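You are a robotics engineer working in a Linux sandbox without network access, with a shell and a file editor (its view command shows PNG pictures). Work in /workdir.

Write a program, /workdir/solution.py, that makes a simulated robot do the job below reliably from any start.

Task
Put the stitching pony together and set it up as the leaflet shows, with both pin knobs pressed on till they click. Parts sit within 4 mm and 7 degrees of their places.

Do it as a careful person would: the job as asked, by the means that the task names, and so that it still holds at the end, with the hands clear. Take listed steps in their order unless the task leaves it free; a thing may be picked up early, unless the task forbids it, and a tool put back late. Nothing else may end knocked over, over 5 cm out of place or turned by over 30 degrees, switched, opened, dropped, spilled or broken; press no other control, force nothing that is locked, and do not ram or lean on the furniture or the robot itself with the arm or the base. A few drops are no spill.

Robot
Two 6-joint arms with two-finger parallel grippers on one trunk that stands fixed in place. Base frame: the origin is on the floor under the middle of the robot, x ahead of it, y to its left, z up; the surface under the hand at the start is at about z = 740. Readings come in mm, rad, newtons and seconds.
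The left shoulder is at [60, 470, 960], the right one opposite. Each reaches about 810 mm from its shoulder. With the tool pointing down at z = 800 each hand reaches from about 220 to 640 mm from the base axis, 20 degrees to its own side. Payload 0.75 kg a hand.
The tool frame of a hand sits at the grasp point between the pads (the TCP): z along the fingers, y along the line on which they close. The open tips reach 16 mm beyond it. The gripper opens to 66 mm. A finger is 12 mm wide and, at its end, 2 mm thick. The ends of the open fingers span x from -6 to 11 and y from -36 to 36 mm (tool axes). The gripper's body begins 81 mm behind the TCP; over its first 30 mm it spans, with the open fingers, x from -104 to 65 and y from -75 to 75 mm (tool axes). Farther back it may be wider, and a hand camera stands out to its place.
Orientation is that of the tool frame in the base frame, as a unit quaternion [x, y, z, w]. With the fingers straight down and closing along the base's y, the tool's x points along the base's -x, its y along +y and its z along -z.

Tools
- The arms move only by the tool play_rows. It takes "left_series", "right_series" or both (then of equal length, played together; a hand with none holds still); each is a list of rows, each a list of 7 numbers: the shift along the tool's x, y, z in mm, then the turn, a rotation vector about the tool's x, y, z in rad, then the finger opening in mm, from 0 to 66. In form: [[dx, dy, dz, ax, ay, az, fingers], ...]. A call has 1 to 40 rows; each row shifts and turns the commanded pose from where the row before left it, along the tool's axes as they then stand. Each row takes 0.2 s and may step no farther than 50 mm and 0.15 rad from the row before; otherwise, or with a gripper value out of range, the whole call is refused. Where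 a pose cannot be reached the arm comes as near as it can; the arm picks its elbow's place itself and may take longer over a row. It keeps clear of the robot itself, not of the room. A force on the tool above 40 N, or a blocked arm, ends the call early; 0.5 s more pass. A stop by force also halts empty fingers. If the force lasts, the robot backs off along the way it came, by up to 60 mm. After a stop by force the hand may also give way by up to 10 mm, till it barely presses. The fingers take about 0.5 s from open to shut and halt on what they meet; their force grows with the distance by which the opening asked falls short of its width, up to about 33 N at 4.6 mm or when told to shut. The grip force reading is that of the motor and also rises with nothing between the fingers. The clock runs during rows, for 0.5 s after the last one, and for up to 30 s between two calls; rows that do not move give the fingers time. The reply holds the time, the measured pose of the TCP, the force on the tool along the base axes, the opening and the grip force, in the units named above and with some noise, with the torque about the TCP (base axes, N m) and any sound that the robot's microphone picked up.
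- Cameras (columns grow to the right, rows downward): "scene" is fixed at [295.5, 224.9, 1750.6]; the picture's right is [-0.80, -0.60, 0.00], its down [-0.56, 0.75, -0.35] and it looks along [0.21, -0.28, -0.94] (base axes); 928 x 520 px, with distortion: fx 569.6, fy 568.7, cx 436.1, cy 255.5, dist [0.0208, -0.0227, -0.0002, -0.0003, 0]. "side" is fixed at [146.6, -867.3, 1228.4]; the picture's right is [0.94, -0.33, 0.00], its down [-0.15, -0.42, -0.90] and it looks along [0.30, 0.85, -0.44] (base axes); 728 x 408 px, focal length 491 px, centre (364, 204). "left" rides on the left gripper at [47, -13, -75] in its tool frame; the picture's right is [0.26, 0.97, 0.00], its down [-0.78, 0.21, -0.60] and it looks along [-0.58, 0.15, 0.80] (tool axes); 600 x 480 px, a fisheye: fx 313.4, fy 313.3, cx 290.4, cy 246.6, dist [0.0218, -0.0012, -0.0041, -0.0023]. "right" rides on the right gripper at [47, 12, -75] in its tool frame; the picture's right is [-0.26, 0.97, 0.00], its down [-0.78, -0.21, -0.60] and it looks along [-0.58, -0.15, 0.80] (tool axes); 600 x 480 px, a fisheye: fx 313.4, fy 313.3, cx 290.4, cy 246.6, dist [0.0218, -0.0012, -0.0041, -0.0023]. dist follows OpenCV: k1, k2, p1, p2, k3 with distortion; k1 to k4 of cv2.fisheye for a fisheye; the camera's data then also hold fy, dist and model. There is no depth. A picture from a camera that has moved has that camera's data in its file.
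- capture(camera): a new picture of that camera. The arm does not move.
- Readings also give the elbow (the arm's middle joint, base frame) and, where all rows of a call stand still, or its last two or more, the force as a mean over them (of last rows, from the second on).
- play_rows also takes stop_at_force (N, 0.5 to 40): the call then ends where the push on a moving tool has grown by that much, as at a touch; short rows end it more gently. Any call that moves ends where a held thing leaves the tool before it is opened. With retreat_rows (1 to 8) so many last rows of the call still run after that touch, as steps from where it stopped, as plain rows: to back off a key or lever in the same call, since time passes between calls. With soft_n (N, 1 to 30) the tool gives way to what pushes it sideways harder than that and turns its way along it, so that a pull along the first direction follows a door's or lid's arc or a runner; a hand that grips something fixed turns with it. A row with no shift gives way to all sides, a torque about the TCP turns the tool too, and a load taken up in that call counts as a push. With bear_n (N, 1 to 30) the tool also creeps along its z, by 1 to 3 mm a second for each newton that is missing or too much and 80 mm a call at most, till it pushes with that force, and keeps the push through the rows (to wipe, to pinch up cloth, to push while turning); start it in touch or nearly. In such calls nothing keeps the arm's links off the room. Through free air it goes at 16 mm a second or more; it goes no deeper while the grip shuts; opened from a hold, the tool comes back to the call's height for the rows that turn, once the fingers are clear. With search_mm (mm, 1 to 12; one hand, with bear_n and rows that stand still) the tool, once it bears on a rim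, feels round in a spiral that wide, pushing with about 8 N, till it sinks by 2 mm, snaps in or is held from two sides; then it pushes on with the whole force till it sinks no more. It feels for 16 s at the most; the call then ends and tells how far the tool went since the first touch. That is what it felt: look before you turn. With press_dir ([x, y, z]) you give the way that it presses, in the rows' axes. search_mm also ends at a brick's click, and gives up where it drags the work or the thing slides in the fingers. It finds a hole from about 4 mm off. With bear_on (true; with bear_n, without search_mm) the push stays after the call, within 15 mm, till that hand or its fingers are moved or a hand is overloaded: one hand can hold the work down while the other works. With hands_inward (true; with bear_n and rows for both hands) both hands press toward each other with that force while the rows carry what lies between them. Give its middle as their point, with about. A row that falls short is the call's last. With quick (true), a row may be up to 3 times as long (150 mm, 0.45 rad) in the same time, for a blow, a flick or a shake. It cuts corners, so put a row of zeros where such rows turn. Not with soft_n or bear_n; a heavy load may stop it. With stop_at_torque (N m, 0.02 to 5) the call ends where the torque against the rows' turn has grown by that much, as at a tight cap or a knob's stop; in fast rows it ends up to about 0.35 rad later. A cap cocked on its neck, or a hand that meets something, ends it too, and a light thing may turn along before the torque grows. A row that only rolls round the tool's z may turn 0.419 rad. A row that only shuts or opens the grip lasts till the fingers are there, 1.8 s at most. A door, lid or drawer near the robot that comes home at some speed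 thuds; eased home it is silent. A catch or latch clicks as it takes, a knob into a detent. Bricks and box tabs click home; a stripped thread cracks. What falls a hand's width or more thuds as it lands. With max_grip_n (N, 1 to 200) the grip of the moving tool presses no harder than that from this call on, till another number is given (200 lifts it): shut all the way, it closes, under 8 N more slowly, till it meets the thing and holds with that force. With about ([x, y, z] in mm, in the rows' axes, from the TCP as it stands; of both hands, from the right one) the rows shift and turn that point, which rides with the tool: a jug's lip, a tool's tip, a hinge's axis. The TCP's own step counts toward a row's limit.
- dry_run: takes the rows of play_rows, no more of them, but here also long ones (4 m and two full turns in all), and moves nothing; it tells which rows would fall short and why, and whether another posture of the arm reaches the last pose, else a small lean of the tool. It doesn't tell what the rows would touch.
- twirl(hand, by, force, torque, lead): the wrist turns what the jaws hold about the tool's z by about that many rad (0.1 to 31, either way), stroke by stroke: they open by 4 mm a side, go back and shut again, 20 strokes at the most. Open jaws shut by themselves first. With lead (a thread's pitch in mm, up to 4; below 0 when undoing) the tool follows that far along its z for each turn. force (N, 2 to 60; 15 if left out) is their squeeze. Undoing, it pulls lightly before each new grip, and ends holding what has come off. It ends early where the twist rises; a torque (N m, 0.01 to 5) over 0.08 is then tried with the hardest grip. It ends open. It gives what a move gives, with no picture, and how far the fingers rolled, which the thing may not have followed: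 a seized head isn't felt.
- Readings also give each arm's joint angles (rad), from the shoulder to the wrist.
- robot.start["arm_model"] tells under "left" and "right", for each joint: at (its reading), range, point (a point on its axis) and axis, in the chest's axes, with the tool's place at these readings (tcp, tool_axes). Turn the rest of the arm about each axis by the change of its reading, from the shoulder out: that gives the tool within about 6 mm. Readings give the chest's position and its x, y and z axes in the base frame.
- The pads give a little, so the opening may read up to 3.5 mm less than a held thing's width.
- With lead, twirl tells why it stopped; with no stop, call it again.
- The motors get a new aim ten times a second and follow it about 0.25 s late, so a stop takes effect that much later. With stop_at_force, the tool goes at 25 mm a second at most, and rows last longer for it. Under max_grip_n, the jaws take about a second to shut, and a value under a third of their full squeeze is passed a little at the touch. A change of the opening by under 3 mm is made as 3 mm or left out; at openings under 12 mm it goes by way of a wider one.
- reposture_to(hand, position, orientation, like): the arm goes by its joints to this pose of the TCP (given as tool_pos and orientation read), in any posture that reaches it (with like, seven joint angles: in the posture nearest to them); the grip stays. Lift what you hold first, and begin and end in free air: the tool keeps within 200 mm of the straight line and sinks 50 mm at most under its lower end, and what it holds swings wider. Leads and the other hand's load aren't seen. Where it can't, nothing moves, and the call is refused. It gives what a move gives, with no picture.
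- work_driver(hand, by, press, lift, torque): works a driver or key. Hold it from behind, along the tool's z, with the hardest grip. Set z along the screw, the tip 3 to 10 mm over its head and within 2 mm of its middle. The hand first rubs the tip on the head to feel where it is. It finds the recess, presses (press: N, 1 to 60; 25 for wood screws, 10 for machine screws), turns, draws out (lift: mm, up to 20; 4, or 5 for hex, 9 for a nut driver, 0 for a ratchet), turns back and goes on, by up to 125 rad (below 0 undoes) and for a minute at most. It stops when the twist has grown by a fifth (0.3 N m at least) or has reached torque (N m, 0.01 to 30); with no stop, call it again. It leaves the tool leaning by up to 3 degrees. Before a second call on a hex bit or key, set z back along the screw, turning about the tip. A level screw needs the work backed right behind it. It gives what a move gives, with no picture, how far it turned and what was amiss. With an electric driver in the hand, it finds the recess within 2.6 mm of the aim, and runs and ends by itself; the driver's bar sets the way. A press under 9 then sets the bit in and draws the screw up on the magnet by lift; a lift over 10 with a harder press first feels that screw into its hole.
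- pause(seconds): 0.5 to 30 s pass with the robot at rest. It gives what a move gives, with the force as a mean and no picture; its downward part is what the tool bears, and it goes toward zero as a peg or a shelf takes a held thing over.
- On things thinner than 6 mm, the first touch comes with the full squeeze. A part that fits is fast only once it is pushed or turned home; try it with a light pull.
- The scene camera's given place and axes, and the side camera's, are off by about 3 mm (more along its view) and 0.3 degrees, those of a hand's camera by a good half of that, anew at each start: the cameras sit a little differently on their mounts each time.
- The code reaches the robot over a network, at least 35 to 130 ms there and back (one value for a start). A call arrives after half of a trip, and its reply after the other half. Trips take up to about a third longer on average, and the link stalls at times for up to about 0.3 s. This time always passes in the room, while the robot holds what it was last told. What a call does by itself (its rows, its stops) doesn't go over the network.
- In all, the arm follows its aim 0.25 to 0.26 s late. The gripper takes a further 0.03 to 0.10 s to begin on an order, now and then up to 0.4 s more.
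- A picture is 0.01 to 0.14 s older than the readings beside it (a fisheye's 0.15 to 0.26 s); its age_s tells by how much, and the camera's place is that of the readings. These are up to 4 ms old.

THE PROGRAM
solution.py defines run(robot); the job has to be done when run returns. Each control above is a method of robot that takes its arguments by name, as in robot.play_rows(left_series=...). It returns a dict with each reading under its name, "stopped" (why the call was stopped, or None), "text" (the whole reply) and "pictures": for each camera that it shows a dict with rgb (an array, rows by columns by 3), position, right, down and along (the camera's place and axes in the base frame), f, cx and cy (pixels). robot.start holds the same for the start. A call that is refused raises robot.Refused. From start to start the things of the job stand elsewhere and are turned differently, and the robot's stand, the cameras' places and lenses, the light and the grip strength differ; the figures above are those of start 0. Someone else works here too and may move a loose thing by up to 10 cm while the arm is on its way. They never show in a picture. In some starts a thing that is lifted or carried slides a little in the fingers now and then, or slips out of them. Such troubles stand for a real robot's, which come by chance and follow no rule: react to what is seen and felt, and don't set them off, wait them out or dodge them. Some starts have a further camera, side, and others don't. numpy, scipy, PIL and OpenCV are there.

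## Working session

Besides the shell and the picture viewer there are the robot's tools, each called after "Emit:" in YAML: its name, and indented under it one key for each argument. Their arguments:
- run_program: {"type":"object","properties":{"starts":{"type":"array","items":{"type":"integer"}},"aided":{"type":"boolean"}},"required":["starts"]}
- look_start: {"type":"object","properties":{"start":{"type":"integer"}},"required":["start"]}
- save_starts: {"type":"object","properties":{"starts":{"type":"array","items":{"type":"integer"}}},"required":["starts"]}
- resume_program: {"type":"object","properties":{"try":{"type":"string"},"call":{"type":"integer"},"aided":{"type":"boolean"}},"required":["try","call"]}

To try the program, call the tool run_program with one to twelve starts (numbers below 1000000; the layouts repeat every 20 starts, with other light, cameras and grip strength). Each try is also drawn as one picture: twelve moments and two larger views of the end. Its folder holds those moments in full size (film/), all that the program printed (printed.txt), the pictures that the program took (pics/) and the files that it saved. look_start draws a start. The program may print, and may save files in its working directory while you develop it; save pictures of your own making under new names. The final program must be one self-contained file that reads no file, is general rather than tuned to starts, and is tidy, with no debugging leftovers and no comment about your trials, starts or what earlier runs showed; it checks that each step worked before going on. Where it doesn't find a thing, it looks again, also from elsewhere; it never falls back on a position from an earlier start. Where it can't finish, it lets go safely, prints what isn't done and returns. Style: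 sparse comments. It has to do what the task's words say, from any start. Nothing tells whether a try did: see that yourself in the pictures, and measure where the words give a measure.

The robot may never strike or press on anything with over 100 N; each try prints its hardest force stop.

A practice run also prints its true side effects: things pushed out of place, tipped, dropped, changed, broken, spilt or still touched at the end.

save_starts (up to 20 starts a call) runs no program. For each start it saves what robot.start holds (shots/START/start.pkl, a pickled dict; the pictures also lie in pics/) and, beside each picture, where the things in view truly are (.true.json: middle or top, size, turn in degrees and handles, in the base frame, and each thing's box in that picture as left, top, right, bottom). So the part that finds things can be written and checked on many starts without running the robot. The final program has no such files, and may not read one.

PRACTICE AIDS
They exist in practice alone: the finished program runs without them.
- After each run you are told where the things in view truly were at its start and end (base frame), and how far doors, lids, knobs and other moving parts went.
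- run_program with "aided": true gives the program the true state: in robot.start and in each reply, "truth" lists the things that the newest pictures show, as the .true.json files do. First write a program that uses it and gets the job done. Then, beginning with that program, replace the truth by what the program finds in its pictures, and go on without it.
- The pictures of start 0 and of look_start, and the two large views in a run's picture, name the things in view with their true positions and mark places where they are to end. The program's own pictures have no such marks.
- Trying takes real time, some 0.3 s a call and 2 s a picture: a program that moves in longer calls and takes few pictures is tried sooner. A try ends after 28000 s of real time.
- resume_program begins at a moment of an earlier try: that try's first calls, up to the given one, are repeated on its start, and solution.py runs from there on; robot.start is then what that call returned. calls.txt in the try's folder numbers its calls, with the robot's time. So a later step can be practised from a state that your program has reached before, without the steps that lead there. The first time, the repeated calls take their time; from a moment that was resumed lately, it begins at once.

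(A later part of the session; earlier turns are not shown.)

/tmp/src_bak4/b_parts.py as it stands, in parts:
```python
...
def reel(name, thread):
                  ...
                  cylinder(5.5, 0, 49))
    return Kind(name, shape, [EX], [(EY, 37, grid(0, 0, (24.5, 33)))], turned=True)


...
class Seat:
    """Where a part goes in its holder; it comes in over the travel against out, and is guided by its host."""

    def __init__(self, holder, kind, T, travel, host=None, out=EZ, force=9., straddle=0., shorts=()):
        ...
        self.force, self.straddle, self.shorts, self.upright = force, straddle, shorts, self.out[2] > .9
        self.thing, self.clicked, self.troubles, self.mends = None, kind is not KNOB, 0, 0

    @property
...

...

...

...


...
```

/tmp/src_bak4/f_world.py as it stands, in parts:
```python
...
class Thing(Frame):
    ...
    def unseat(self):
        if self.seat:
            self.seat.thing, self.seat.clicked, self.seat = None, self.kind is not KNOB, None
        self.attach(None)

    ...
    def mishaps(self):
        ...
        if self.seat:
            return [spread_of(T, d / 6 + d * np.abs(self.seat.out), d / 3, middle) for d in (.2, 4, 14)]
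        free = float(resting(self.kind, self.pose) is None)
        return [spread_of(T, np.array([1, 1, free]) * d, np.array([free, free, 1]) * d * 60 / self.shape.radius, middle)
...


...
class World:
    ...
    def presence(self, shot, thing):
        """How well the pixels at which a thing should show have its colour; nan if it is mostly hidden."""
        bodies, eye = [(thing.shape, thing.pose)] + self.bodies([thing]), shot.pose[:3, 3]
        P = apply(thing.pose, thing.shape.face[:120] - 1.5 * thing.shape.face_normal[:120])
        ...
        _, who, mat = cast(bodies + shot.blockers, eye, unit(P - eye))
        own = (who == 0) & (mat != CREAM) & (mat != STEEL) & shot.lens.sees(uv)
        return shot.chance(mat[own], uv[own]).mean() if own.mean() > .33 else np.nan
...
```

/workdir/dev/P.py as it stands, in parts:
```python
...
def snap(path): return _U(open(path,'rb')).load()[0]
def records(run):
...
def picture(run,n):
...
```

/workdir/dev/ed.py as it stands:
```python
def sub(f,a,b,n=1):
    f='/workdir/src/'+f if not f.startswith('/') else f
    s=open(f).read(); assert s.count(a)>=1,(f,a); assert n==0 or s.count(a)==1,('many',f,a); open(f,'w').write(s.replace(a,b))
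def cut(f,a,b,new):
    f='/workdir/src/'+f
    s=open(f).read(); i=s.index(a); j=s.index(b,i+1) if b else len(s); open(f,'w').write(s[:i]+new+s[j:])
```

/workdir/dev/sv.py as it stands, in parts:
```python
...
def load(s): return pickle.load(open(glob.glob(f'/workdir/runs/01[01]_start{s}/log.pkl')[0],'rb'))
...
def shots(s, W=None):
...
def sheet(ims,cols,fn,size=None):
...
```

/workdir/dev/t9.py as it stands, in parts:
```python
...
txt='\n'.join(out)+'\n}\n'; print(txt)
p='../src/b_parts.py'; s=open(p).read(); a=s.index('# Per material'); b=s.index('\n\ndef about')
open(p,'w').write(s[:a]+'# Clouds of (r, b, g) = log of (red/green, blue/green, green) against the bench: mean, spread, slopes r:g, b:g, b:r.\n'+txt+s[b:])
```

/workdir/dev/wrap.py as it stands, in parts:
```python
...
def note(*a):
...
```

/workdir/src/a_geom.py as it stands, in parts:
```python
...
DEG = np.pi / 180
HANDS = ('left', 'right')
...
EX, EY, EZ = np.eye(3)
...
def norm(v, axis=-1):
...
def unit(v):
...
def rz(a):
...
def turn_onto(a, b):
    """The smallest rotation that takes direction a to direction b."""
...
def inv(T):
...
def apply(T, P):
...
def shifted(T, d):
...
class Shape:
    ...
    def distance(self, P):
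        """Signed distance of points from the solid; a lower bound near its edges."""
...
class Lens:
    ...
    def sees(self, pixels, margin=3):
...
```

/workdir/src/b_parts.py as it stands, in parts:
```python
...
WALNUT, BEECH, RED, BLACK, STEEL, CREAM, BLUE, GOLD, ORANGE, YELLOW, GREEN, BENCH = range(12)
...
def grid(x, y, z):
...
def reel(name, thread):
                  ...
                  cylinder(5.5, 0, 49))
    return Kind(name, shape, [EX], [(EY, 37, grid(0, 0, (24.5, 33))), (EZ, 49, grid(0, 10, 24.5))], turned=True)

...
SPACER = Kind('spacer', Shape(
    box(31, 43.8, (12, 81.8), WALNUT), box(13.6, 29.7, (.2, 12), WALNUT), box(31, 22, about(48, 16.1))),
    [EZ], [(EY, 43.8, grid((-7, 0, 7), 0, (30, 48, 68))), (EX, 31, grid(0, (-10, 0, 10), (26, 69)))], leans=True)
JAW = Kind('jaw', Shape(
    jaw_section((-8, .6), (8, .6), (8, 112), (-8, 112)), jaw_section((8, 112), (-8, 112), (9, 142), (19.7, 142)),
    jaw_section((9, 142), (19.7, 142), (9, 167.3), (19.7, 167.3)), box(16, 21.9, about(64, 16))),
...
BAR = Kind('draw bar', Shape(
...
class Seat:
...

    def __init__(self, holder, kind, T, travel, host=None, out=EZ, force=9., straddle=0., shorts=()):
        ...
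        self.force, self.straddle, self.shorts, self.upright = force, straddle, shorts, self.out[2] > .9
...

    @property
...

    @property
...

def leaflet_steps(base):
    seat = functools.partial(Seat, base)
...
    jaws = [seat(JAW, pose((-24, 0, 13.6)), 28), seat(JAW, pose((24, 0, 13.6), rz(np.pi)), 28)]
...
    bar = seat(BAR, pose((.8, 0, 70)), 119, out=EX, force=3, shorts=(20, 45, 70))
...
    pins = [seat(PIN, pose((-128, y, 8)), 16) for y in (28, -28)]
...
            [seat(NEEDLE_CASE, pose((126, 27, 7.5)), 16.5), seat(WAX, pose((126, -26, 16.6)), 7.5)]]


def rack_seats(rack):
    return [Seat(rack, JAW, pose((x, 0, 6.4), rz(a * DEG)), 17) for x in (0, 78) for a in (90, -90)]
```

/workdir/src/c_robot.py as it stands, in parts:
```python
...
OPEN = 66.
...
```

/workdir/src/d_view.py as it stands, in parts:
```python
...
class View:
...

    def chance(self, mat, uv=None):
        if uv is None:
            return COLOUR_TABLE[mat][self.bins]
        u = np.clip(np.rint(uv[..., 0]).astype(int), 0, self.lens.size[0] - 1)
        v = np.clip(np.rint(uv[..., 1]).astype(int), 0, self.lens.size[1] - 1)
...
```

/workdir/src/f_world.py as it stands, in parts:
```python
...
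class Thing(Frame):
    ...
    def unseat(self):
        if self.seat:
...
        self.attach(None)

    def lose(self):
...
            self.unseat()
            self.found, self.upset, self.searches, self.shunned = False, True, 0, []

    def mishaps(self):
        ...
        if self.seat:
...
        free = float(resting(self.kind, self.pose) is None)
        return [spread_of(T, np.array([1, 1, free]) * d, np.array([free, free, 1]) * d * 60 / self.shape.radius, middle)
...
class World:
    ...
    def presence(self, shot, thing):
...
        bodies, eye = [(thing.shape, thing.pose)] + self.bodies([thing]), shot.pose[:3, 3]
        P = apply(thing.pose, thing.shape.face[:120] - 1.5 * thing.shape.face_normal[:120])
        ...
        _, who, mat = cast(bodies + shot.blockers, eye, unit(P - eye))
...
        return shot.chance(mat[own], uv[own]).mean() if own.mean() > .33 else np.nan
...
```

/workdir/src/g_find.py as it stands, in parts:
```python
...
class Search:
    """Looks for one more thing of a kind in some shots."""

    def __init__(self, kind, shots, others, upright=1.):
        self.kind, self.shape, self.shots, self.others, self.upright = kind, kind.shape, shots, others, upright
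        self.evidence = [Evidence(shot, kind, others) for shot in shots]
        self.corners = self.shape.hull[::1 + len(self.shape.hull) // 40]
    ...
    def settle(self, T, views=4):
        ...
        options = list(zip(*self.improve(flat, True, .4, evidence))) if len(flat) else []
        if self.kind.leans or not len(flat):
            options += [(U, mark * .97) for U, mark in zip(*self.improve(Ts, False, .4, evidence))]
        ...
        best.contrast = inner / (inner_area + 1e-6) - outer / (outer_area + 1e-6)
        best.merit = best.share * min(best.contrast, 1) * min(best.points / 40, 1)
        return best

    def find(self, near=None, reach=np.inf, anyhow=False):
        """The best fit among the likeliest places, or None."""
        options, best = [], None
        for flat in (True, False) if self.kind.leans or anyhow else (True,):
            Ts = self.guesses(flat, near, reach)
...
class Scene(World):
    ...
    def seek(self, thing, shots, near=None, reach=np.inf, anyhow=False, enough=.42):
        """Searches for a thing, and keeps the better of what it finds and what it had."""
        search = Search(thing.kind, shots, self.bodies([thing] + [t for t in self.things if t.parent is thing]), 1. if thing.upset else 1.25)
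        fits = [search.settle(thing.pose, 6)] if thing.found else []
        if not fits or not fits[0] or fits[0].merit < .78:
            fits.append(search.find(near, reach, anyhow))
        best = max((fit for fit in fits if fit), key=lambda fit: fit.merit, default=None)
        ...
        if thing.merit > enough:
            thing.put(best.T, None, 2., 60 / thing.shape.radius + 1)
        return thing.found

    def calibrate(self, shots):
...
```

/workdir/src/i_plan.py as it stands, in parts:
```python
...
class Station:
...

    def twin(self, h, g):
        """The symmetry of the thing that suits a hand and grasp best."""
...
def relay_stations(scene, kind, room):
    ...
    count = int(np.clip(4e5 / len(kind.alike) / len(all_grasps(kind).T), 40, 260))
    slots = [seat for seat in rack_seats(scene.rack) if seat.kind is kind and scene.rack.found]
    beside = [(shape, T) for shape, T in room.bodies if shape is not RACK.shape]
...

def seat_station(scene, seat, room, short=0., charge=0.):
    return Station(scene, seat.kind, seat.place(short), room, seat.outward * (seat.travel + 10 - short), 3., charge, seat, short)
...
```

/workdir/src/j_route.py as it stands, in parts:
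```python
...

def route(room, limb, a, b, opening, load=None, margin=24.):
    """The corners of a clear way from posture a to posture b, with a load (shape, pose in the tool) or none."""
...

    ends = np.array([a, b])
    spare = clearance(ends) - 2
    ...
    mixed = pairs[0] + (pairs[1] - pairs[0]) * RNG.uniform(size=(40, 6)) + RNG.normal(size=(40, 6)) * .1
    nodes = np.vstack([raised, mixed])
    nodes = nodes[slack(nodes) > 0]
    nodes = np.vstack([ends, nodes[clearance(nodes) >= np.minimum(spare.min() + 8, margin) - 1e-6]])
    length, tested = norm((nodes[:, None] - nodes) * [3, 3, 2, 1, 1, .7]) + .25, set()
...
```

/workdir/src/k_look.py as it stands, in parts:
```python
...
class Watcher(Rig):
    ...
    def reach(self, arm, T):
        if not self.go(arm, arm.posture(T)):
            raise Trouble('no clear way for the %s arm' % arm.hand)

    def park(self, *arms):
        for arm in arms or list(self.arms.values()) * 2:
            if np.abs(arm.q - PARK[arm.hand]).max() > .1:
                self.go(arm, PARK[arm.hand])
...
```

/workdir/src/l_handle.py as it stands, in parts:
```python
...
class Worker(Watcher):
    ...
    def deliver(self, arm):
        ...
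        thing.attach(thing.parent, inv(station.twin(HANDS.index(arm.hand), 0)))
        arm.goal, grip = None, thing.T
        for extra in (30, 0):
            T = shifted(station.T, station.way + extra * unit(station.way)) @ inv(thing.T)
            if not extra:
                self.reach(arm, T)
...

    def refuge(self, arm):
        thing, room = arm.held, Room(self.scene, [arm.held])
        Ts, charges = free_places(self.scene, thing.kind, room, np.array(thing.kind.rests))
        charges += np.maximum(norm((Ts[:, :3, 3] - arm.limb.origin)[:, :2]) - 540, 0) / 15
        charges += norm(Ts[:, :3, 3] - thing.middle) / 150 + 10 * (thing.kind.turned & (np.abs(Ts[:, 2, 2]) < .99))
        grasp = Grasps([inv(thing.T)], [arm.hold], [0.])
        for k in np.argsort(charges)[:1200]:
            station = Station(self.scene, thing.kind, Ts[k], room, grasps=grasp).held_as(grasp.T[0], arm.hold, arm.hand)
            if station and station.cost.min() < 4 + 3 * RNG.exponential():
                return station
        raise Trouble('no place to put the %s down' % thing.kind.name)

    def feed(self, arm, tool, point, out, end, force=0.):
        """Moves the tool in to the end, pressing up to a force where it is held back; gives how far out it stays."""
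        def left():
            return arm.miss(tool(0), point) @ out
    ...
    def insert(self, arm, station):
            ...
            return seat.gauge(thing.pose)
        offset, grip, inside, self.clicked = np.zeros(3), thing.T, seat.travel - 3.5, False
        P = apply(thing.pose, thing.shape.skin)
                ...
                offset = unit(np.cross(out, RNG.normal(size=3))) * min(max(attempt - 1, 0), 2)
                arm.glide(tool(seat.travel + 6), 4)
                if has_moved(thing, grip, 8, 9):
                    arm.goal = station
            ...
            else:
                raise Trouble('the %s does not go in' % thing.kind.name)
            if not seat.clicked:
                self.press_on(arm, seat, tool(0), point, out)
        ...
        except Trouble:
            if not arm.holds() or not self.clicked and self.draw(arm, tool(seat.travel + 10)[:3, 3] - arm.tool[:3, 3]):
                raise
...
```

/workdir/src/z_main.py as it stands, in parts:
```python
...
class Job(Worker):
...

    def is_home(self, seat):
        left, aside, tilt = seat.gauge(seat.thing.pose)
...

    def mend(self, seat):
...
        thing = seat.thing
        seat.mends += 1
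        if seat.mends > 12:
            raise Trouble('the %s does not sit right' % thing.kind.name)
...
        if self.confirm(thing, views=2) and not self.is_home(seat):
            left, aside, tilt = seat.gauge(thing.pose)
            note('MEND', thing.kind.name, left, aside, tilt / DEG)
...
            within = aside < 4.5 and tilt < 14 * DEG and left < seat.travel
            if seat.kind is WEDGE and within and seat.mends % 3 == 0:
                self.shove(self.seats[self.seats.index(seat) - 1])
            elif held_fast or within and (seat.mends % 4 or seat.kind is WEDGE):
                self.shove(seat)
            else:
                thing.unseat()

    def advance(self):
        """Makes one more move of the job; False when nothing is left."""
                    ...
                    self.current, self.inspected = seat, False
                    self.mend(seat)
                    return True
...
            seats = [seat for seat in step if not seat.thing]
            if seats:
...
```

View /workdir/v/a.png

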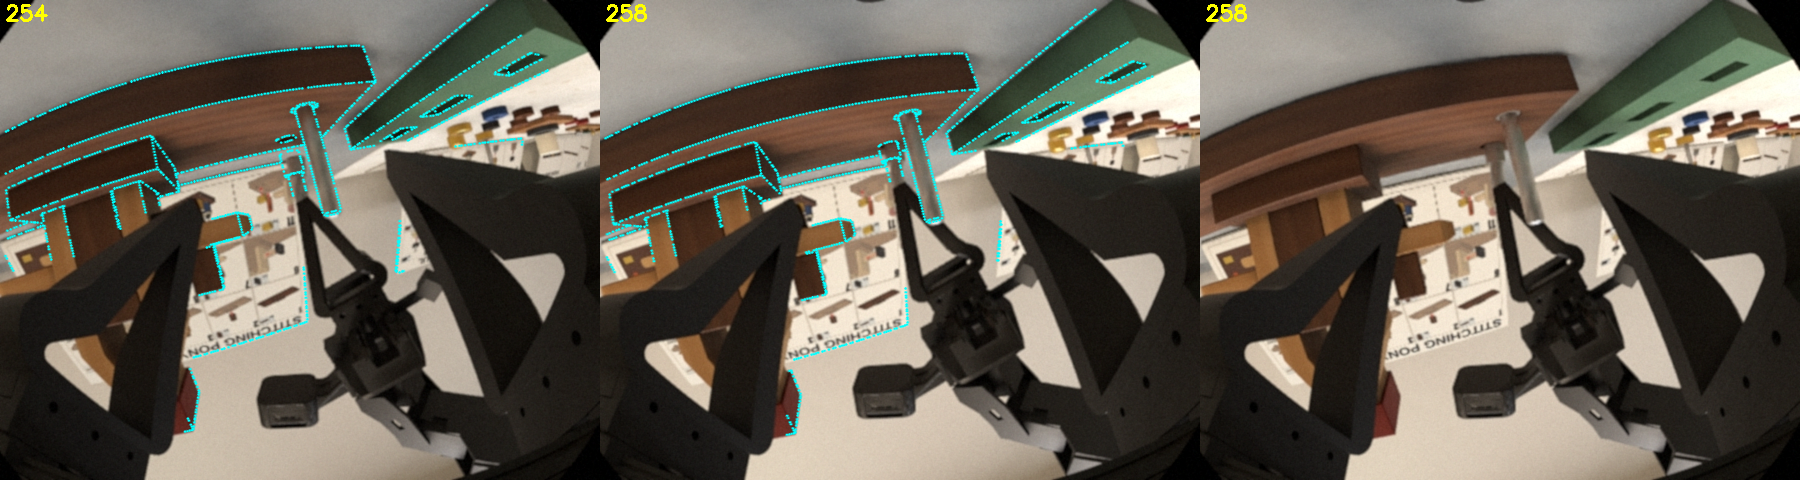

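```bash
cd /workdir/dev; cat > /tmp/e1.py <<'EOF'
from ed import *
# locked seats
sub('b_parts.py', '''    """Where a part goes in its holder; it comes in over the travel against out, and is guided by its host."""
''', '''    """Where a part goes in its holder: it comes in over the travel against out, guided by its host, locked by its key."""
''')
sub('b_parts.py', '''        self.thing, self.clicked, self.troubles, self.mends = None, kind is not KNOB, 0, 0
''', '''        self.thing, self.key, self.settled, self.clicked, self.troubles, self.mends = None, None, None, kind is not KNOB, 0, 0
        self.deep = max(travel / 2, travel - 12) if self.upright and kind is not WEDGE else travel - 3.5

    @property
    def locked(self):
        return self.clicked if self.kind is KNOB else self.key is not None and self.key.settled is not None
''')
cut('b_parts.py', 'def leaflet_steps', 'def rack_seats', '''def leaflet_steps(base):
    seat = functools.partial(Seat, base)
    spacer = seat(SPACER, pose((0, 0, 29.6)), 12)
    jaws = [seat(JAW, pose((-24, 0, 13.6)), 28), seat(JAW, pose((24, 0, 13.6), rz(np.pi)), 28)]
    covers = [seat(COVER, jaw.T @ pose((14.4, 0, 148.2)), 20, jaw) for jaw in jaws]
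    bar = seat(BAR, pose((.8, 0, 70)), 119, out=EX, force=3, shorts=(20, 45, 70))
    washer = seat(WASHER, pose((-38.2, 0, 60.2)), 55, bar, -EX, 6, 31, (15, 30))
    wedge = seat(WEDGE, pose((-54, 0, 53.6)), 30, bar, (-.05, 0, 1), 27)
    pins = [seat(PIN, pose((-128, y, 8)), 16) for y in (28, -28)]
    reels = [seat(kind, pin.T @ pose(EZ * 16.3), 61, pin, straddle=22) for kind, pin in zip((BLUE_REEL, GOLD_REEL), pins)]
    knobs = [seat(KNOB, pin.T @ pose(EZ * 67.6), 10, pin) for pin in pins]
    for locked, key in zip([spacer, *jaws, bar, washer, *pins, *reels], [bar] * 3 + [wedge] * 2 + reels + knobs):
        locked.key = key
    return [[spacer], jaws, covers, [bar], [washer], [wedge], pins, reels, knobs,
            [seat(NEEDLE_CASE, pose((126, 27, 7.5)), 16.5), seat(WAX, pose((126, -26, 16.6)), 7.5)]]


''')
sub('b_parts.py', "[(EY, 37, grid(0, 0, (24.5, 33)))], turned=True)", "[(EY, 37, grid(0, 0, (24.5, 33))), (EZ, 49, grid(0, 10, 24.5))], turned=True)")
sub('f_world.py', '''            self.seat.thing, self.seat.clicked, self.seat = None, self.kind is not KNOB, None
''', '''            self.seat.thing, self.seat.settled, self.seat.clicked, self.seat = None, None, self.kind is not KNOB, None
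''')
sub('f_world.py', '''    def lose(self):
        self.unseat()
        self.found, self.upset, self.searches, self.shunned = False, True, 0, []
''', '''    def lose(self):
        if not (self.seat and self.seat.locked):
            self.unseat()
            self.found, self.upset, self.searches, self.shunned = False, True, 0, []
''')
sub('f_world.py', '''            return [spread_of(T, d / 6 + d * np.abs(self.seat.out), d / 3, middle) for d in (.2, 4, 14)]
''', '''            sizes = (.2,) if self.seat.locked else (.2, 4, 14)
            return [spread_of(T, d / 6 + d * np.abs(self.seat.out), d / 3, middle) for d in sizes]
''')
# steel presence
sub('f_world.py', '''        """How well the pixels at which a thing should show have its colour; nan if it is mostly hidden."""
''', '''        """How well a thing shows where it should, by its colour or, steel, by its edges; nan if it is mostly hidden."""
        if STEEL in thing.kind.mats:
            fit = self.measure(shot, thing) if shot.name in HANDS else None
            return fit.share if fit and fit.points > 40 else np.nan
''')
sub('f_world.py', "own = (who == 0) & (mat != CREAM) & (mat != STEEL) & shot.lens.sees(uv)", "own = (who == 0) & (mat != CREAM) & shot.lens.sees(uv)")
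# home / mend
cut('z_main.py', '    def is_home', '    def advance', '''    def is_home(self, seat):
        left, aside, tilt = seat.gauge(seat.thing.pose)
        shift, turn = (2.5, 4.5) if seat.mends < 2 else (3.8, 6.5)
        return seat.locked or seat.clicked and np.hypot(left, aside) < shift and tilt < turn * DEG

    def mend(self, seat):
        """Makes one move toward a part sitting right; one that did so before is first looked for where it sat."""
        thing = seat.thing
        seat.mends += 1
        if seat.mends > 12:
            raise Trouble('the %s does not sit right' % thing.kind.name)
        if seat.settled is not None:
            thing.put(seat.settled, thing.parent, 1, 1)
            seat.settled = None
        if self.confirm(thing, views=2) and not self.is_home(seat):
            left, aside, tilt = seat.gauge(thing.pose)
            note('MEND', thing.kind.name, left, aside, tilt / DEG)
            held_fast = any(other.host is seat and other.thing for other in self.seats)
            within = aside < 4.5 and tilt < 14 * DEG and left < seat.travel
            if seat.kind is WEDGE and within and seat.mends % 3 == 0:
                self.shove(self.seats[self.seats.index(seat) - 1])
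            elif held_fast or within and (seat.mends % 4 or seat.kind is WEDGE):
                self.shove(seat)
            else:
                thing.unseat()

''')
sub('z_main.py', '''                    self.mend(seat)
                    return True
''', '''                    self.mend(seat)
                    return True
                seat.settled = seat.thing and seat.thing.T
''')
EOF
PYTHONPATH=. python3 /tmp/e1.py; grep -h "SEATED knob\|FINAL knob\|FINAL wedge" ../runs/029*/log.txt | cut -c1-120
```

```text
1224/369   SEATED knob True [0.4 0.6 0.2] [0.3 0.0 1.0 -0.4 0.2 0.1]
1290/389   SEATED knob True [0.4 0.3 1.4] [-0.0 0.2 1.0 -0.1 -1.4 1.4]
1412/432 FINAL wedge True [0.7 0.3 2.7]
1412/432 FINAL knob True [0.5 0.2 1.7]
1412/432 FINAL knob True [0.1 0.4 0.1]
1439/446 FINAL wedge True [0.5 0.3 2.8]
1439/446 FINAL knob True [0.2 0.2 1.6]
1439/446 FINAL knob True [0.0 0.2 0.6]
1467/460 FINAL wedge True [0.8 0.3 2.7]
1467/460 FINAL knob True [0.2 0.2 1.7]
1467/460 FINAL knob True [-0.0 0.1 0.9]
936/271   SEATED knob True [-0.2 0.3 1.0] [-0.4 0.3 0.2 1.3 0.3 -0.0]
1016/295   SEATED knob True [0.1 0.4 0.9] [0.2 0.0 0.7 0.9 -0.3 -0.1]
1173/348 FINAL wedge True [-0.1 0.7 0.9]
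1173/348 FINAL knob True [0.0 0.3 1.2]
1173/348 FINAL knob True [0.0 0.4 0.9]
1179/363   SEATED knob True [0.7 0.2 1.1] [-0.1 -0.5 1.3 1.2 0.7 -0.5]
1247/383   SEATED knob True [1.2 0.4 1.0] [-0.1 -0.1 2.0 -0.4 -0.7 1.4]
1423/435 FINAL wedge True [0.8 0.6 2.9]
1423/435 FINAL knob True [0.3 0.1 1.1]
1423/435 FINAL knob True [-0.4 0.4 2.0]
1455/453 FINAL wedge True [-0.1 1.2 3.1]
1455/453 FINAL knob True [0.1 0.2 0.6]
1455/453 FINAL knob True [-0.3 0.4 1.7]
1213/343   SEATED knob True [-0.3 0.4 1.2] [-0.3 0.4 0.3 0.9 0.4 0.9]
1351/387   SEATED knob True [0.0 0.4 0.7] [-0.5 -0.1 0.4 -0.5 -0.8 1.1]
1476/433 FINAL wedge True [0.1 0.7 1.3]
1476/433 FINAL knob True [-0.3 0.4 1.6]
1476/433 FINAL knob True [-0.0 0.3 0.6]
1133/324   SEATED knob True [0.2 0.1 1.0] [0.2 0.2 0.8 0.6 0.8 0.1]
1226/355   SEATED knob True [0.3 0.5 1.0] [0.0 0.0 0.8 0.1 1.4 -0.3]
1347/397 FINAL wedge True [0.4 0.5 2.0]
1347/397 FINAL knob True [0.2 0.5 1.1]
1347/397 FINAL knob True [0.1 0.1 1.1]
1183/362   SEATED knob True [0.0 0.5 1.4] [0.5 -0.0 0.6 1.5 -0.6 -0.1]
1283/395   SEATED knob True [0.5 0.6 1.4] [0.1 0.2 1.0 -1.1 -0.4 0.0]
1453/456 FINAL wedge True [-5.6 1.0 5.3]
1453/456 FINAL knob True [0.4 0.6 1.5]
1453/456 FINAL knob True [0.0 0.3 1.3]
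1502/472 FINAL wedge True [0.6 1.2 2.9]
1502/472 FINAL knob True [0.5 0.7 1.4]
1502/472 FINAL knob True [-0.2 0.3 1.2]
1168/351   SEATED knob True [-0.0 0.3 0.4] [0.1 0.3 0.9 -1.0 -0.2 -0.6]
1264/382   SEATED knob True [0.1 0.4 0.9] [0.1 -0.6 0.5 -0.2 -0.7 -0.0]
1431/438 FINAL wedge True [0.8 0.7 2.0]
1431/438 FINAL knob True [-0.3 0.2 0.5]
1431/438 FINAL knob True [0.0 0.6 2.0]
```

```bash
cd /workdir/dev; cat > /tmp/e2.py <<'EOF'
from ed import *
# insertion depth
sub('l_handle.py', "offset, grip, inside, self.clicked = np.zeros(3), thing.T, seat.travel - 3.5, False", "offset, grip, self.clicked = np.zeros(3), thing.T, False")
cut('l_handle.py', "                arm.glide(tool(seat.travel + 6), 4)\n", "            else:\n                raise Trouble('the %s does not go in'", '''                if attempt and not self.draw(arm, out * (seat.travel + 6 - left)):
                    break
                arm.glide(tool(seat.travel + 6), 4)
                if has_moved(thing, grip, 8, 9):
                    arm.goal = station
                    return self.ease(other)
                look()
                note('  doubt', np.sqrt(np.diag(thing.doubt(seat.guide))) * np.repeat([1, 1 / DEG], 3))
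                point = apply(inv(arm.tool), foremost(thing, -out))
                arm.settle(tool(seat.travel + 2.5), point, .7, out)
                left = self.feed(arm, tool, point, out, seat.deep - 3.5, 0 if seat.upright else seat.force)
                if left > seat.deep and seat.upright and not self.clicked:
                    arm.feel(-out)
                    miss = arm.miss(tool(0), point)
                    left, offset = miss @ out, offset + miss - out * (miss @ out)
                    note('  FELT', thing.kind.name, left, offset)
                if left < seat.travel - 3.5 and not self.clicked:
                    self.feed(arm, tool, point, out, station.short or -6, seat.force)
                self.jolt(seat)
                left, aside, tilt = look()
                note('  gauge', left, aside, tilt / DEG)
                if self.clicked or left < seat.deep and aside < 5:
                    break
''')
sub('l_handle.py', "                if attempt and not self.draw(arm, out * (seat.travel + 6 - left)):", "                if left < seat.travel - 3.5 and not self.draw(arm, out * (seat.travel + 6 - left)):")
sub('l_handle.py', "offset, grip, self.clicked = np.zeros(3), thing.T, False", "offset, grip, left, self.clicked = np.zeros(3), thing.T, np.inf, False")
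sub('l_handle.py', "if not arm.holds() or not self.clicked and self.draw(arm, tool(seat.travel + 10)[:3, 3] - arm.tool[:3, 3]):", "if not self.clicked and (not arm.holds() or self.draw(arm, tool(seat.travel + 10)[:3, 3] - arm.tool[:3, 3])):")
# deliver offset, refuge
cut('l_handle.py', "        arm.goal, grip = None, thing.T\n", "            if not extra:", '''        arm.goal, grip = None, thing.T
        for extra in (30, 0):
            T = station.poised(extra, arm.limb, thing.T, arm.hold)
''')
sub('i_plan.py', '''    def twin(self, h, g):''', '''    def poised(self, extra, limb, grip, width):
        """The tool pose that holds the thing at the start of its way in, and a little off what stands beside it."""
        aside = np.r_[[np.zeros(3)], 7 * spin(2, np.arange(8) * np.pi / 4)[:, :, 0] @ turn_onto(EZ, self.way).T]
        Ts = poses(self.T[:3, 3] + self.way + extra * unit(self.way) + aside, np.tile(self.T[:3, :3], (9, 1, 1)))
        Q = limb.posture(Ts @ inv(grip))
        gap = np.minimum(self.room.gap(self.kind.shape, Ts, 7), self.room.arm_gap(limb, Q, width, 7))
        return Ts[np.argmax(gap - norm(aside) / 7 - 20 * (slack(Q) < 0))] @ inv(grip)

    def twin(self, h, g):''')
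cut('l_handle.py', "    def refuge", "    def feed", '''    def refuge(self, arm):
        """A station at which the held thing can be left."""
        thing, room = arm.held, Room(self.scene, [arm.held])
        grasp = Grasps([inv(thing.T)], [arm.hold], [0.])
        Ts, charges = free_places(self.scene, thing.kind, room, np.array(thing.kind.rests))
        charges += np.maximum(norm((Ts[:, :3, 3] - arm.limb.origin)[:, :2]) - 540, 0) / 15
        charges += norm(Ts[:, :3, 3] - thing.middle) / 150 + 10 * (thing.kind.turned & (np.abs(Ts[:, 2, 2]) < .99))
        places = (Station(self.scene, thing.kind, Ts[k], room, grasps=grasp) for k in np.argsort(charges)[:1200])
        for place in itertools.chain(rack_stations(self.scene, thing.kind, room), places):
            station = place.held_as(grasp.T[0], arm.hold, arm.hand)
            if station and station.cost.min() < 4 + 3 * RNG.exponential():
                return station
        raise Trouble('no place to put the %s down' % thing.kind.name)

''')
cut('i_plan.py', "    slots = [seat for seat in rack_seats", "def seat_station", '''    places = [Station(scene, kind, T, room, charge=charge) for T, charge in zip(Ts[:count], charges)]
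    return places + rack_stations(scene, kind, room)


def rack_stations(scene, kind, room):
    beside = [(shape, T) for shape, T in room.bodies if shape is not RACK.shape]
    return [seat_station(scene, seat, room, charge=3 + abs(seat.T[0, 3]) / 50) for seat in rack_seats(scene.rack)
            if seat.kind is kind and scene.rack.found
            and all(gaps(kind.shape, seat.place()[None], *body, 12)[0] > 10 for body in beside)]


''')
# routes
cut('j_route.py', "def route(", "    ends = np.array([a, b])", '''def escapes(limb, q, clearance):
    """The postures, with the hand shifted a little from q, that have most room."""
    T, ways = limb.tool_at(q), unit(np.delete(grid((-1, 0, 1), (-1, 0, 1), (-1, 0, 1)), 13, 0))
    rings = [limb.posture(poses(T[:3, 3] + ways * step, np.tile(T[:3, :3], (26, 1, 1)))) for step in (12, 45)]
    return [q for Q in rings for q in Q[np.argsort(100 * (slack(Q) < 0) - clearance(Q))[:3]]]


def route(room, limb, a, b, opening, load=None, margin=24.):
    """The corners of a clear way from posture a to posture b, with a load (shape, pose in the tool) or none."""
    def clearance(Q):
        gap = room.arm_gap(limb, Q, opening, margin)
        return gap if load is None else np.minimum(gap, room.gap(load[0], limb.tool_at(Q) @ load[1], margin, [(PLATFORM, pose())]))

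    def marks(Q):
        return (limb.tool_at(Q)[:, :3] @ np.array([[0, 0, 1e2, -1e2], [1e2, -1e2, 0, 0], [0, 0, 0, 0], [1, 1, 1, 1]])).reshape(len(Q), -1) / 2

    def clear(u, v):
        Q = np.linspace(u, v, int(norm(np.diff(marks(np.linspace(u, v, 9)), axis=0)).sum() / 14) + 3)[1:-1]
        gone = norm(marks(Q)[:, None] - marks(ends))
        need = np.minimum((spare + .2 * np.maximum(gone - 2 * (24 - margin), np.minimum(gone, 5))).min(1), margin)
        return all((clearance(Q[k::3]) >= need[k::3] - 1e-6).all() for k in range(min(3, len(Q))))

''')
sub('j_route.py', "    nodes = np.vstack([raised, mixed])\n", "    nodes = np.vstack([raised, mixed] + [escapes(limb, q, clearance) for q in ends[spare < 8]])\n")
sub('j_route.py', "np.minimum(spare.min() + 8, margin) - 1e-6]])", "np.minimum(spare.min() + 4, margin) - 1e-6]])")
sub('k_look.py', '''        if not self.go(arm, arm.posture(T)):
            raise Trouble('no clear way for the %s arm' % arm.hand)
''', '''        if not self.go(arm, arm.posture(T)):
            if not self.other(arm).pushing:
                self.park(self.other(arm))
            if not self.go(arm, arm.posture(T)):
                raise Trouble('no clear way for the %s arm' % arm.hand)
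''')
# searches
sub('g_find.py', '''    def __init__(self, kind, shots, others, upright=1.):
        self.kind, self.shape, self.shots, self.others, self.upright = kind, kind.shape, shots, others, upright
''', '''    def __init__(self, kind, shots, others, anyhow, upright, strangers):
        self.kind, self.shape, self.shots, self.others = kind, kind.shape, shots, others
        self.anyhow, self.upright, self.strangers = anyhow or kind.leans, upright, strangers
''')
sub('g_find.py', '''    """Looks for one more thing of a kind in some shots."""''', '''    """Looks for one more thing of a kind in some shots: flat on the table or anyhow, and rather not among strangers."""''')
sub('g_find.py', "if self.kind.leans or not len(flat):", "if self.anyhow or not len(flat):")
sub('g_find.py', '''        best.merit = best.share * min(best.contrast, 1) * min(best.points / 40, 1)
''', '''        best.merit = best.share * min(best.contrast, 1) * min(best.points / 40, 1)
        best.merit -= .2 * ((norm((self.strangers - apply(best.T, middle))[:, :2]) < 10 + self.shape.radius).sum() > 5)
''')
sub('g_find.py', "def find(self, near=None, reach=np.inf, anyhow=False):", "def find(self, near, reach):")
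sub('g_find.py', "if self.kind.leans or anyhow else (True,):", "if self.anyhow else (True,):")
sub('g_find.py', '''        search = Search(thing.kind, shots, self.bodies([thing] + [t for t in self.things if t.parent is thing]), 1. if thing.upset else 1.25)
''', '''        others = self.bodies([thing] + [other for other in self.things if other.parent is thing])
        search = Search(thing.kind, shots, others, anyhow, 1. if thing.upset else 1.25, self.clutter[:None if thing.upset else 0])
''')
sub('g_find.py', "search.find(near, reach, anyhow)", "search.find(near, reach)")
# steel
sub('d_view.py', '''    def chance(self, mat, uv=None):
        if uv is None:
            return COLOUR_TABLE[mat][self.bins]
''', '''    def gleam(self):
        """The chance of steel, which shows as a pale streak on whatever it lies on."""
        streak = cv2.morphologyEx((self.image / np.float32(self.grey)).min(2), cv2.MORPH_TOPHAT, np.ones((15, 15), np.uint8))
        return cv2.dilate(np.clip(streak / .15 - .5, 0, 1), np.ones((2, 2), np.uint8))

    def chance(self, mat, uv=None):
        if uv is None:
            return self.gleam() if mat == STEEL else COLOUR_TABLE[mat][self.bins]
''')
EOF
PYTHONPATH=. python3 /tmp/e2.py; python3 build.py calls=2200; cat sv.py | head -60; cat t28.py; cat t10.py; ls ../runs/029_start27 | head -80 | tr '\n' ' '
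```

```text
from P import *
import pickle, glob, json, time
SH={'left':np.array([60.,470,960]),'right':np.array([60.,-470,960])}
def load(s): return pickle.load(open(glob.glob(f'/workdir/runs/01[01]_start{s}/log.pkl')[0],'rb'))
def truth(s): return json.load(open(f'/workdir/shots/{s % 20}/pics/000_scene.true.json'))['things']
def shots(s, W=None):
    W = W or Scene(SH); out=[]
    for name,pic,rd in load(s):
        for h,(q,w) in rd.items(): W.limbs[h].read(q,w)
        out.append(Shot(W,name,pic))
    return W,out
def draw(shot, bodies, scale=1., blockers=False, label=None, colours=None):
    im=cv2.resize(shot.rgb[:,:,::-1],None,fx=scale,fy=scale,interpolation=cv2.INTER_CUBIC)
    for k in range(len(bodies)):
        o=Outline(shot,shot.pose,bodies,k,3/scale,shot.blockers)
        if len(o.index):
            for u,v in (shot.lens.project(apply(inv(shot.pose)@bodies[k][1],o.points))+.5)*scale-.5: cv2.circle(im,(int(u*16),int(v*16)),11,colours[k] if colours else (255,255,0),-1,cv2.LINE_AA,4)
    if blockers:
        m=np.zeros(shot.rgb.shape[:2],np.uint8)
        for sh,T in shot.blockers: silhouette(shot,shot.pose,sh,T,m,1)
        m=cv2.resize(m,im.shape[1::-1],interpolation=cv2.INTER_NEAREST); im[cv2.morphologyEx(m,cv2.MORPH_GRADIENT,np.ones((2,2),np.uint8))>0]=(0,255,255)
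    if label is not None: cv2.putText(im,str(label),(5,20),0,.7,(0,255,255),2)
    return im
def sheet(ims,cols,fn,size=None):
    h=max(i.shape[0] for i in ims); w=max(i.shape[1] for i in ims)
    if size: w,h=size; ims=[cv2.resize(i,None,fx=min(w/i.shape[1],h/i.shape[0]),fy=min(w/i.shape[1],h/i.shape[0]),interpolation=cv2.INTER_AREA)[:h,:w] for i in ims]
    ims=[np.pad(i,((0,h-i.shape[0]),(0,w-i.shape[1]),(0,0))) for i in ims]
    while len(ims)%cols: ims.append(ims[0]*0)
    cv2.imwrite(fn,np.vstack([np.hstack(ims[i:i+cols]) for i in range(0,len(ims),cols)]))
KINDS={k.name:k for k in (BASE,RACK,TRAY,BAR,JAW,SPACER,COVER,BLUE_REEL,GOLD_REEL,NEEDLE_CASE,WAX,WEDGE,WASHER,KNOB,PIN,LEAFLET)}
def world(s):
    d=pickle.load(open(f'/workdir/dev/w{s}.pkl','rb')); W=Scene(SH); W.edge,W.clutter,W.unsafe=d['edge'],d['clutter'],d['unsafe']
    for k,(n,T) in enumerate(d['things']): (W.things[k] if k<19 else W.add(KINDS[n])).put(T)
    for h,(a,z,c) in d['limbs'].items(): l=W.limbs[h]; l.shoulder.T,l.joints.zeros,l.camera.T=a,z,c
    return W
def plan_view(W,extra=(),k=.36,label=''):
    im=np.full((int(760*k),int(1400*k),3),200,np.uint8); px=lambda P: np.int32(np.c_[(720-P[:,1])*k,(960-P[:,0])*k])
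    for P,c in ((W.unsafe,(170,170,170)),(W.clutter,(255,0,255))):
        for u,v in px(P): cv2.circle(im,(int(u),int(v)),1,c,-1)
    cols=[(20,50,110),(60,160,230),(0,0,230),(0,0,0),(120,120,120),(255,255,255),(230,0,0),(0,130,130),(0,90,255),(0,230,230),(0,160,0)]
    for sh,T in sorted(W.bodies()+list(extra),key=lambda b:apply(b[1],b[0].middle)[2]-1000*(b[0] is LEAFLET.shape)):
        for p in sh.pieces:
            if p.mat is not None: cv2.fillConvexPoly(im,cv2.convexHull(px(apply(T,p.verts))),cols[sh.mats[1] if len(sh.mats)==4 and sh.mats[0]==CREAM else p.mat])
    cv2.line(im,(0,int((960-W.edge[0])*k)),(2000,int((960-W.edge[0])*k)),(0,0,0)); cv2.putText(im,str(label),(5,20),0,.7,(0,0,200),2); return im
"""t28.py snap kindname : plan + route check"""
from sv import *
import sys
job=snap(sys.argv[1]); W=job.scene
for th in [t for t in W.parts if t.kind.name==sys.argv[2] and not t.seat]:
    hops=job.plan(th)
    if not hops: continue
    hop=hops[0]; arm=job.arms[hop.hand]; l=arm.limb; o=job.other(arm).limb; o.read(PARK[o.hand],OPEN)
    a=l.posture(pose(hop.start.way)@hop.start.T@hop.grasp); st=hop.end.held_as(hop.grasp,hop.width,hop.hand); G=inv(st.twin(HANDS.index(hop.hand),0))
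    G=inv(hop.grasp)@G
    room=Room(W,[th],o.solids()); load=(th.shape,G)
    bs=[l.posture(shifted(st.T,st.way+e*unit(st.way))@inv(G)) for e in (30,0)]
    print(hop.hand,hop.cost,a,*bs,sep='\n ')
    for u,v in ((a,bs[0]),(a,bs[1]),(bs[0],bs[1])):
        for m in (24,12,5):
            t=time.time(); r=route(room,l,u,v,hop.width,load,m); print(m,r and len(r),round(time.time()-t,1),end='; ')
        print()
    Q=np.array([a,*bs]); print(room.arm_gap(l,Q,hop.width,24), room.gap(load[0],l.tool_at(Q)@G,24), trunk_gap(l.origin,Q))
from t4 import *
side=sys.argv[1]=='1'
for s in map(int,sys.argv[2:]):
    t=time.time(); W,S=shots(s); S=S[:14]
    if not side: del S[1]
    ok=W.calibrate(S); t1=time.time()-t; W.chart(S)
    bad=[f'{th.kind.name} {err(s,W,th.kind,th.pose):.0f} m{th.merit:.2f}' for th in W.parts if not th.found or err(s,W,th.kind,th.pose)>3.5 and th.kind not in (KNOB,PIN)]
    pin=min(err(s,W,PIN,th.pose) for th in W.parts[-2:])
    print(s,ok,round(t1),round(time.time()-t),''.join(str(int(th.merit*10)) for th in W.things[:17]),len(W.things)-19,round(pin),bad,flush=True)
    if side: pickle.dump(dict(things=[(t.kind.name,t.pose) for t in W.things],edge=W.edge,clutter=W.clutter,unsafe=W.unsafe,limbs={h:(l.shoulder.T,l.joints.zeros,l.camera.T) for h,l in W.limbs.items()}),open(f'w{s}.pkl','wb'))
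calls.txt film film.png log.txt my pics printed.txt shots.pkl snap0.pkl snap1042.pkl snap1117.pkl snap1149.pkl snap1162.pkl snap1172.pkl snap1184.pkl snap1195.pkl snap1205.pkl snap1208.pkl snap1212.pkl snap1216.pkl snap1220.pkl snap1224.pkl snap1228.pkl snap1232.pkl snap147.pkl snap204.pkl snap261.pkl snap313.pkl snap32.pkl snap374.pkl snap430.pkl snap482.pkl snap573.pkl snap606.pkl snap63.pkl snap681.pkl snap747.pkl snap797.pkl snap855.pkl snap880.pkl snap92.pkl snap938.pkl snap973.pkl solution.py 
```

```bash
cd /workdir/dev; cat > /tmp/e3.py <<'EOF'
from ed import *
sub('g_find.py', '''            thing.put(best.T, None, 2., 60 / thing.shape.radius + 1)
''', '''            thing.put(best.T, None, 2., 60 / thing.shape.radius + 1)
            self.clutter = self.clutter[thing.shape.distance(apply(inv(thing.pose), self.clutter)) > 20]
''')
EOF
PYTHONPATH=. python3 /tmp/e3.py; sed -n '60,200p' sv.py; cat P.py; cat > t29.py <<'EOF'
"""t29.py run snap partindex pics... : search for a part in recorded pictures"""
from sv import *
import sys
run=glob.glob('/workdir/runs/'+sys.argv[1]+'*')[0]; R=records(run); job=snap(f'{run}/snap{sys.argv[2]}.pkl'); W=job.scene; th=W.parts[int(sys.argv[3])]
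S=[]
for n in map(int,sys.argv[4:]):
    p=picture(run,n); name=R[n]['name'] if n in R else ('scene' if p['rgb'].shape[1]>800 else 'side')
    s=Shot(W,name,p)
    if n in R: s.pose,s.blockers=R[n]['pose'],R[n]['blockers']
    S.append(s)
last=th.middle; th.seat and (th.seat.__dict__.update(key=None)); th.lose()
for near,reach in ((last,140),(None,np.inf)):
    t=time.time(); th.found=False; ok=W.seek(th,S,near,reach,True,.3); print(th.kind.name,ok,th.merit,th.middle,th.pose[:3,2],time.time()-t)
ims=[draw(s,[(th.shape,th.pose)]) for s in S]+[cv2.cvtColor(np.uint8(255*s.chance(th.kind.mats[0])),cv2.COLOR_GRAY2BGR) for s in S]
sheet(ims,len(S),'/workdir/v/a.png',(500,400))
EOF
python3 t29.py 029_start27 855 15 262 263 264 265
```

```text
import os; os.environ["OMP_NUM_THREADS"]=os.environ["OPENBLAS_NUM_THREADS"]="1"
import glob as _g
for _f in sorted(_g.glob('/workdir/src/[a-z]_*.py')): exec(compile(open(_f).read(), _f, 'exec'))
np.set_printoptions(suppress=True, precision=2, linewidth=200)
exec(compile(open('/workdir/dev/wrap.py').read(),'/workdir/dev/wrap.py','exec'))
import __main__ as _m
for _k,_v in list(globals().items()):
    if isinstance(_v,type): setattr(_m,_k,_v)
def snap(path): return _U(open(path,'rb')).load()[0]
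def records(run):
    f=open(run+'/shots.pkl','rb'); out={}
    while True:
        try: d=_U(f).load(); out[d['n']]=d
        except EOFError: return out
def picture(run,n):
    p,buf=_pk.load(open(f'{run}/my/{n}.pkl','rb')); p['rgb']=cv2.imdecode(buf,1); return p
def note(*a):
    if not isinstance(a[0],Shot) and os.environ.get('V'): print(*map(_f,a))
Job.advance = _advance
reel pin True 0.44437310249389617 [526.47  -2.02 768.19] [ 0.28 -0.96 -0.03] 0.7814128398895264
reel pin True 0.33867355243431424 [601.65 566.13 756.77] [-0.07  1.00  0.03] 0.8442401885986328
```

View /workdir/v/a.png

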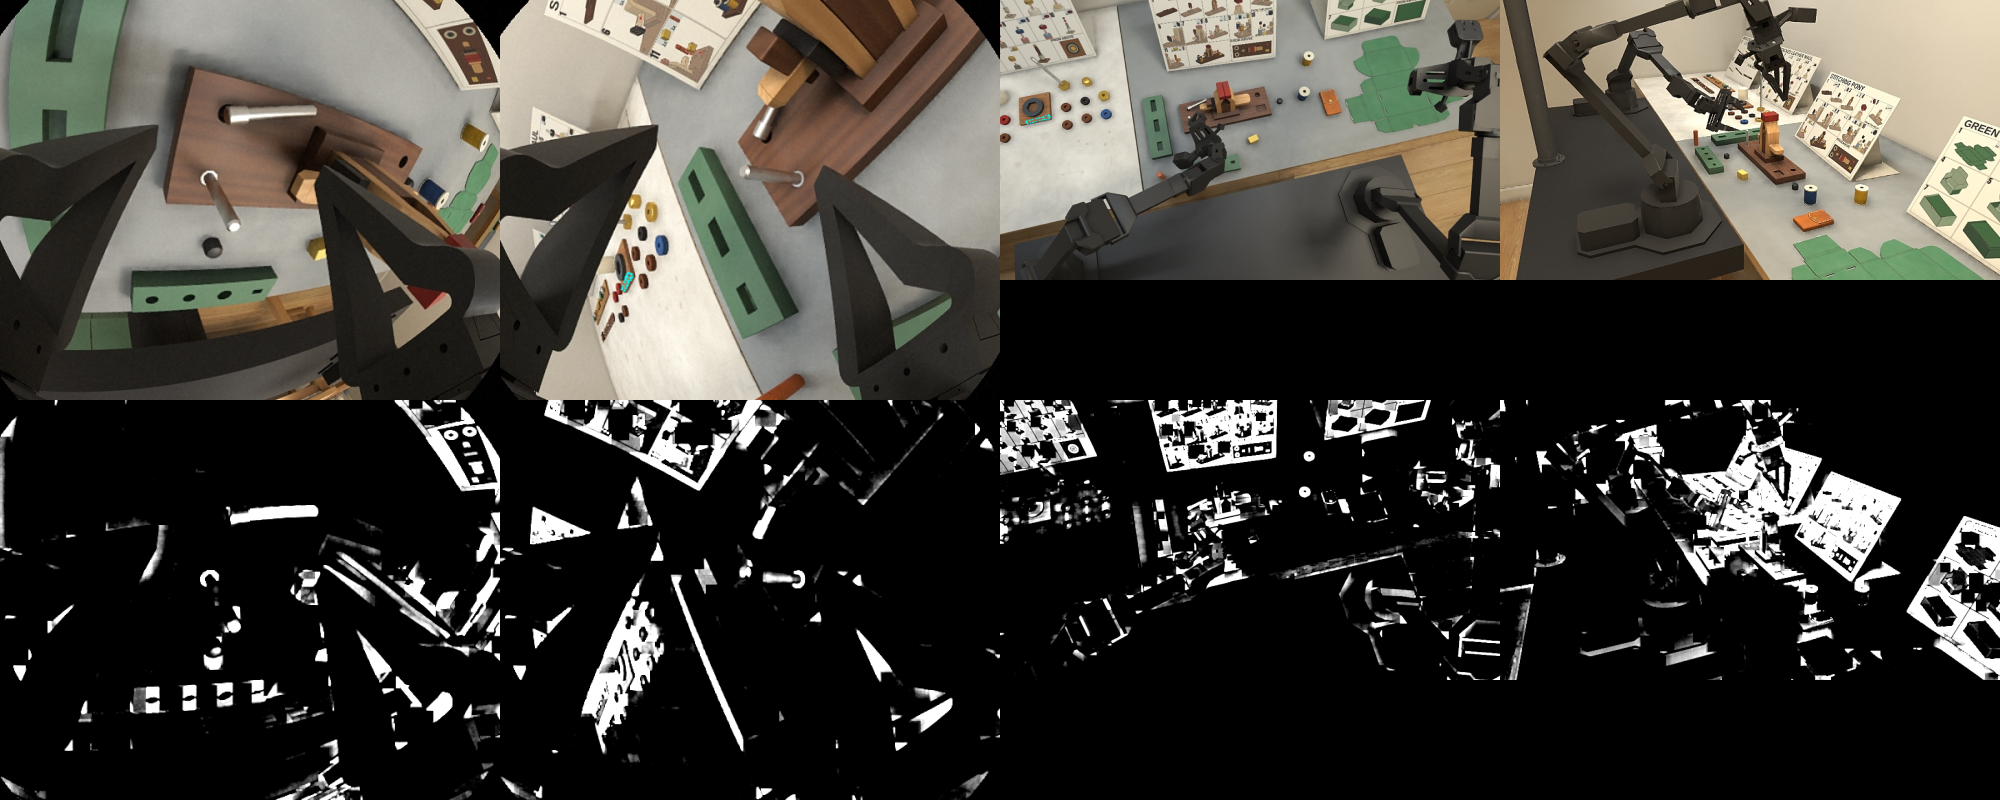

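```bash
cd /workdir/dev; cat > /tmp/e4.py <<'EOF'
from ed import *
cut('d_view.py', "        streak = cv2.morphologyEx(", "    def chance", '''        pale = (self.image / np.float32(self.grey)).min(2)
        streak = np.minimum(cv2.morphologyEx(pale, cv2.MORPH_TOPHAT, np.ones((15, 15), np.uint8)), pale - .95)
        return cv2.dilate(np.clip(streak / .12 - .5, 0, 1), np.ones((3, 3), np.uint8))

''')
EOF
PYTHONPATH=. python3 /tmp/e4.py; python3 t29.py 029_start27 855 15 262 263 264 265
cat > exp_drop.py <<'EOF'

_winit = Worker.__init__
def _winit2(self, robot):
    _winit(self, robot)
    self.steps = [self.steps[k] for k in (6, 7, 8, 9, 0, 1, 2, 3, 4, 5)]
    self.dropped = set()
Worker.__init__ = _winit2
_deliver = Worker.deliver
def _deliver2(self, arm):
    thing = arm.held
    if thing not in self.dropped and arm.goal and arm.goal.seat and thing is not self.scene.base:
        self.dropped.add(thing)
        T = shifted(arm.tool, (arm.goal.T[:3, 3] - thing.pose[:3, 3]) * [1, 1, 0] * RNG.uniform(.2, .6) + EZ * 40)
        self.go(arm, arm.posture(T))
        note('PLAN DROP', thing.kind.name, thing.middle)
        arm.grip(min(arm.hold + 15, OPEN)); arm.grip(0.)
        raise Trouble('dropped on purpose')
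    return _deliver(self, arm)
Worker.deliver = _deliver2
EOF
python3 build.py exp=exp_drop.py seats=8 calls=1500
```

```text
reel pin True 0.4147705006768799 [664.86 111.69 835.59] [-0.95  0.24 -0.20] 0.670499324798584
reel pin False 0.04134239225016434 [664.86 111.69 835.59] [-0.95  0.24 -0.20] 0.9238896369934082
```

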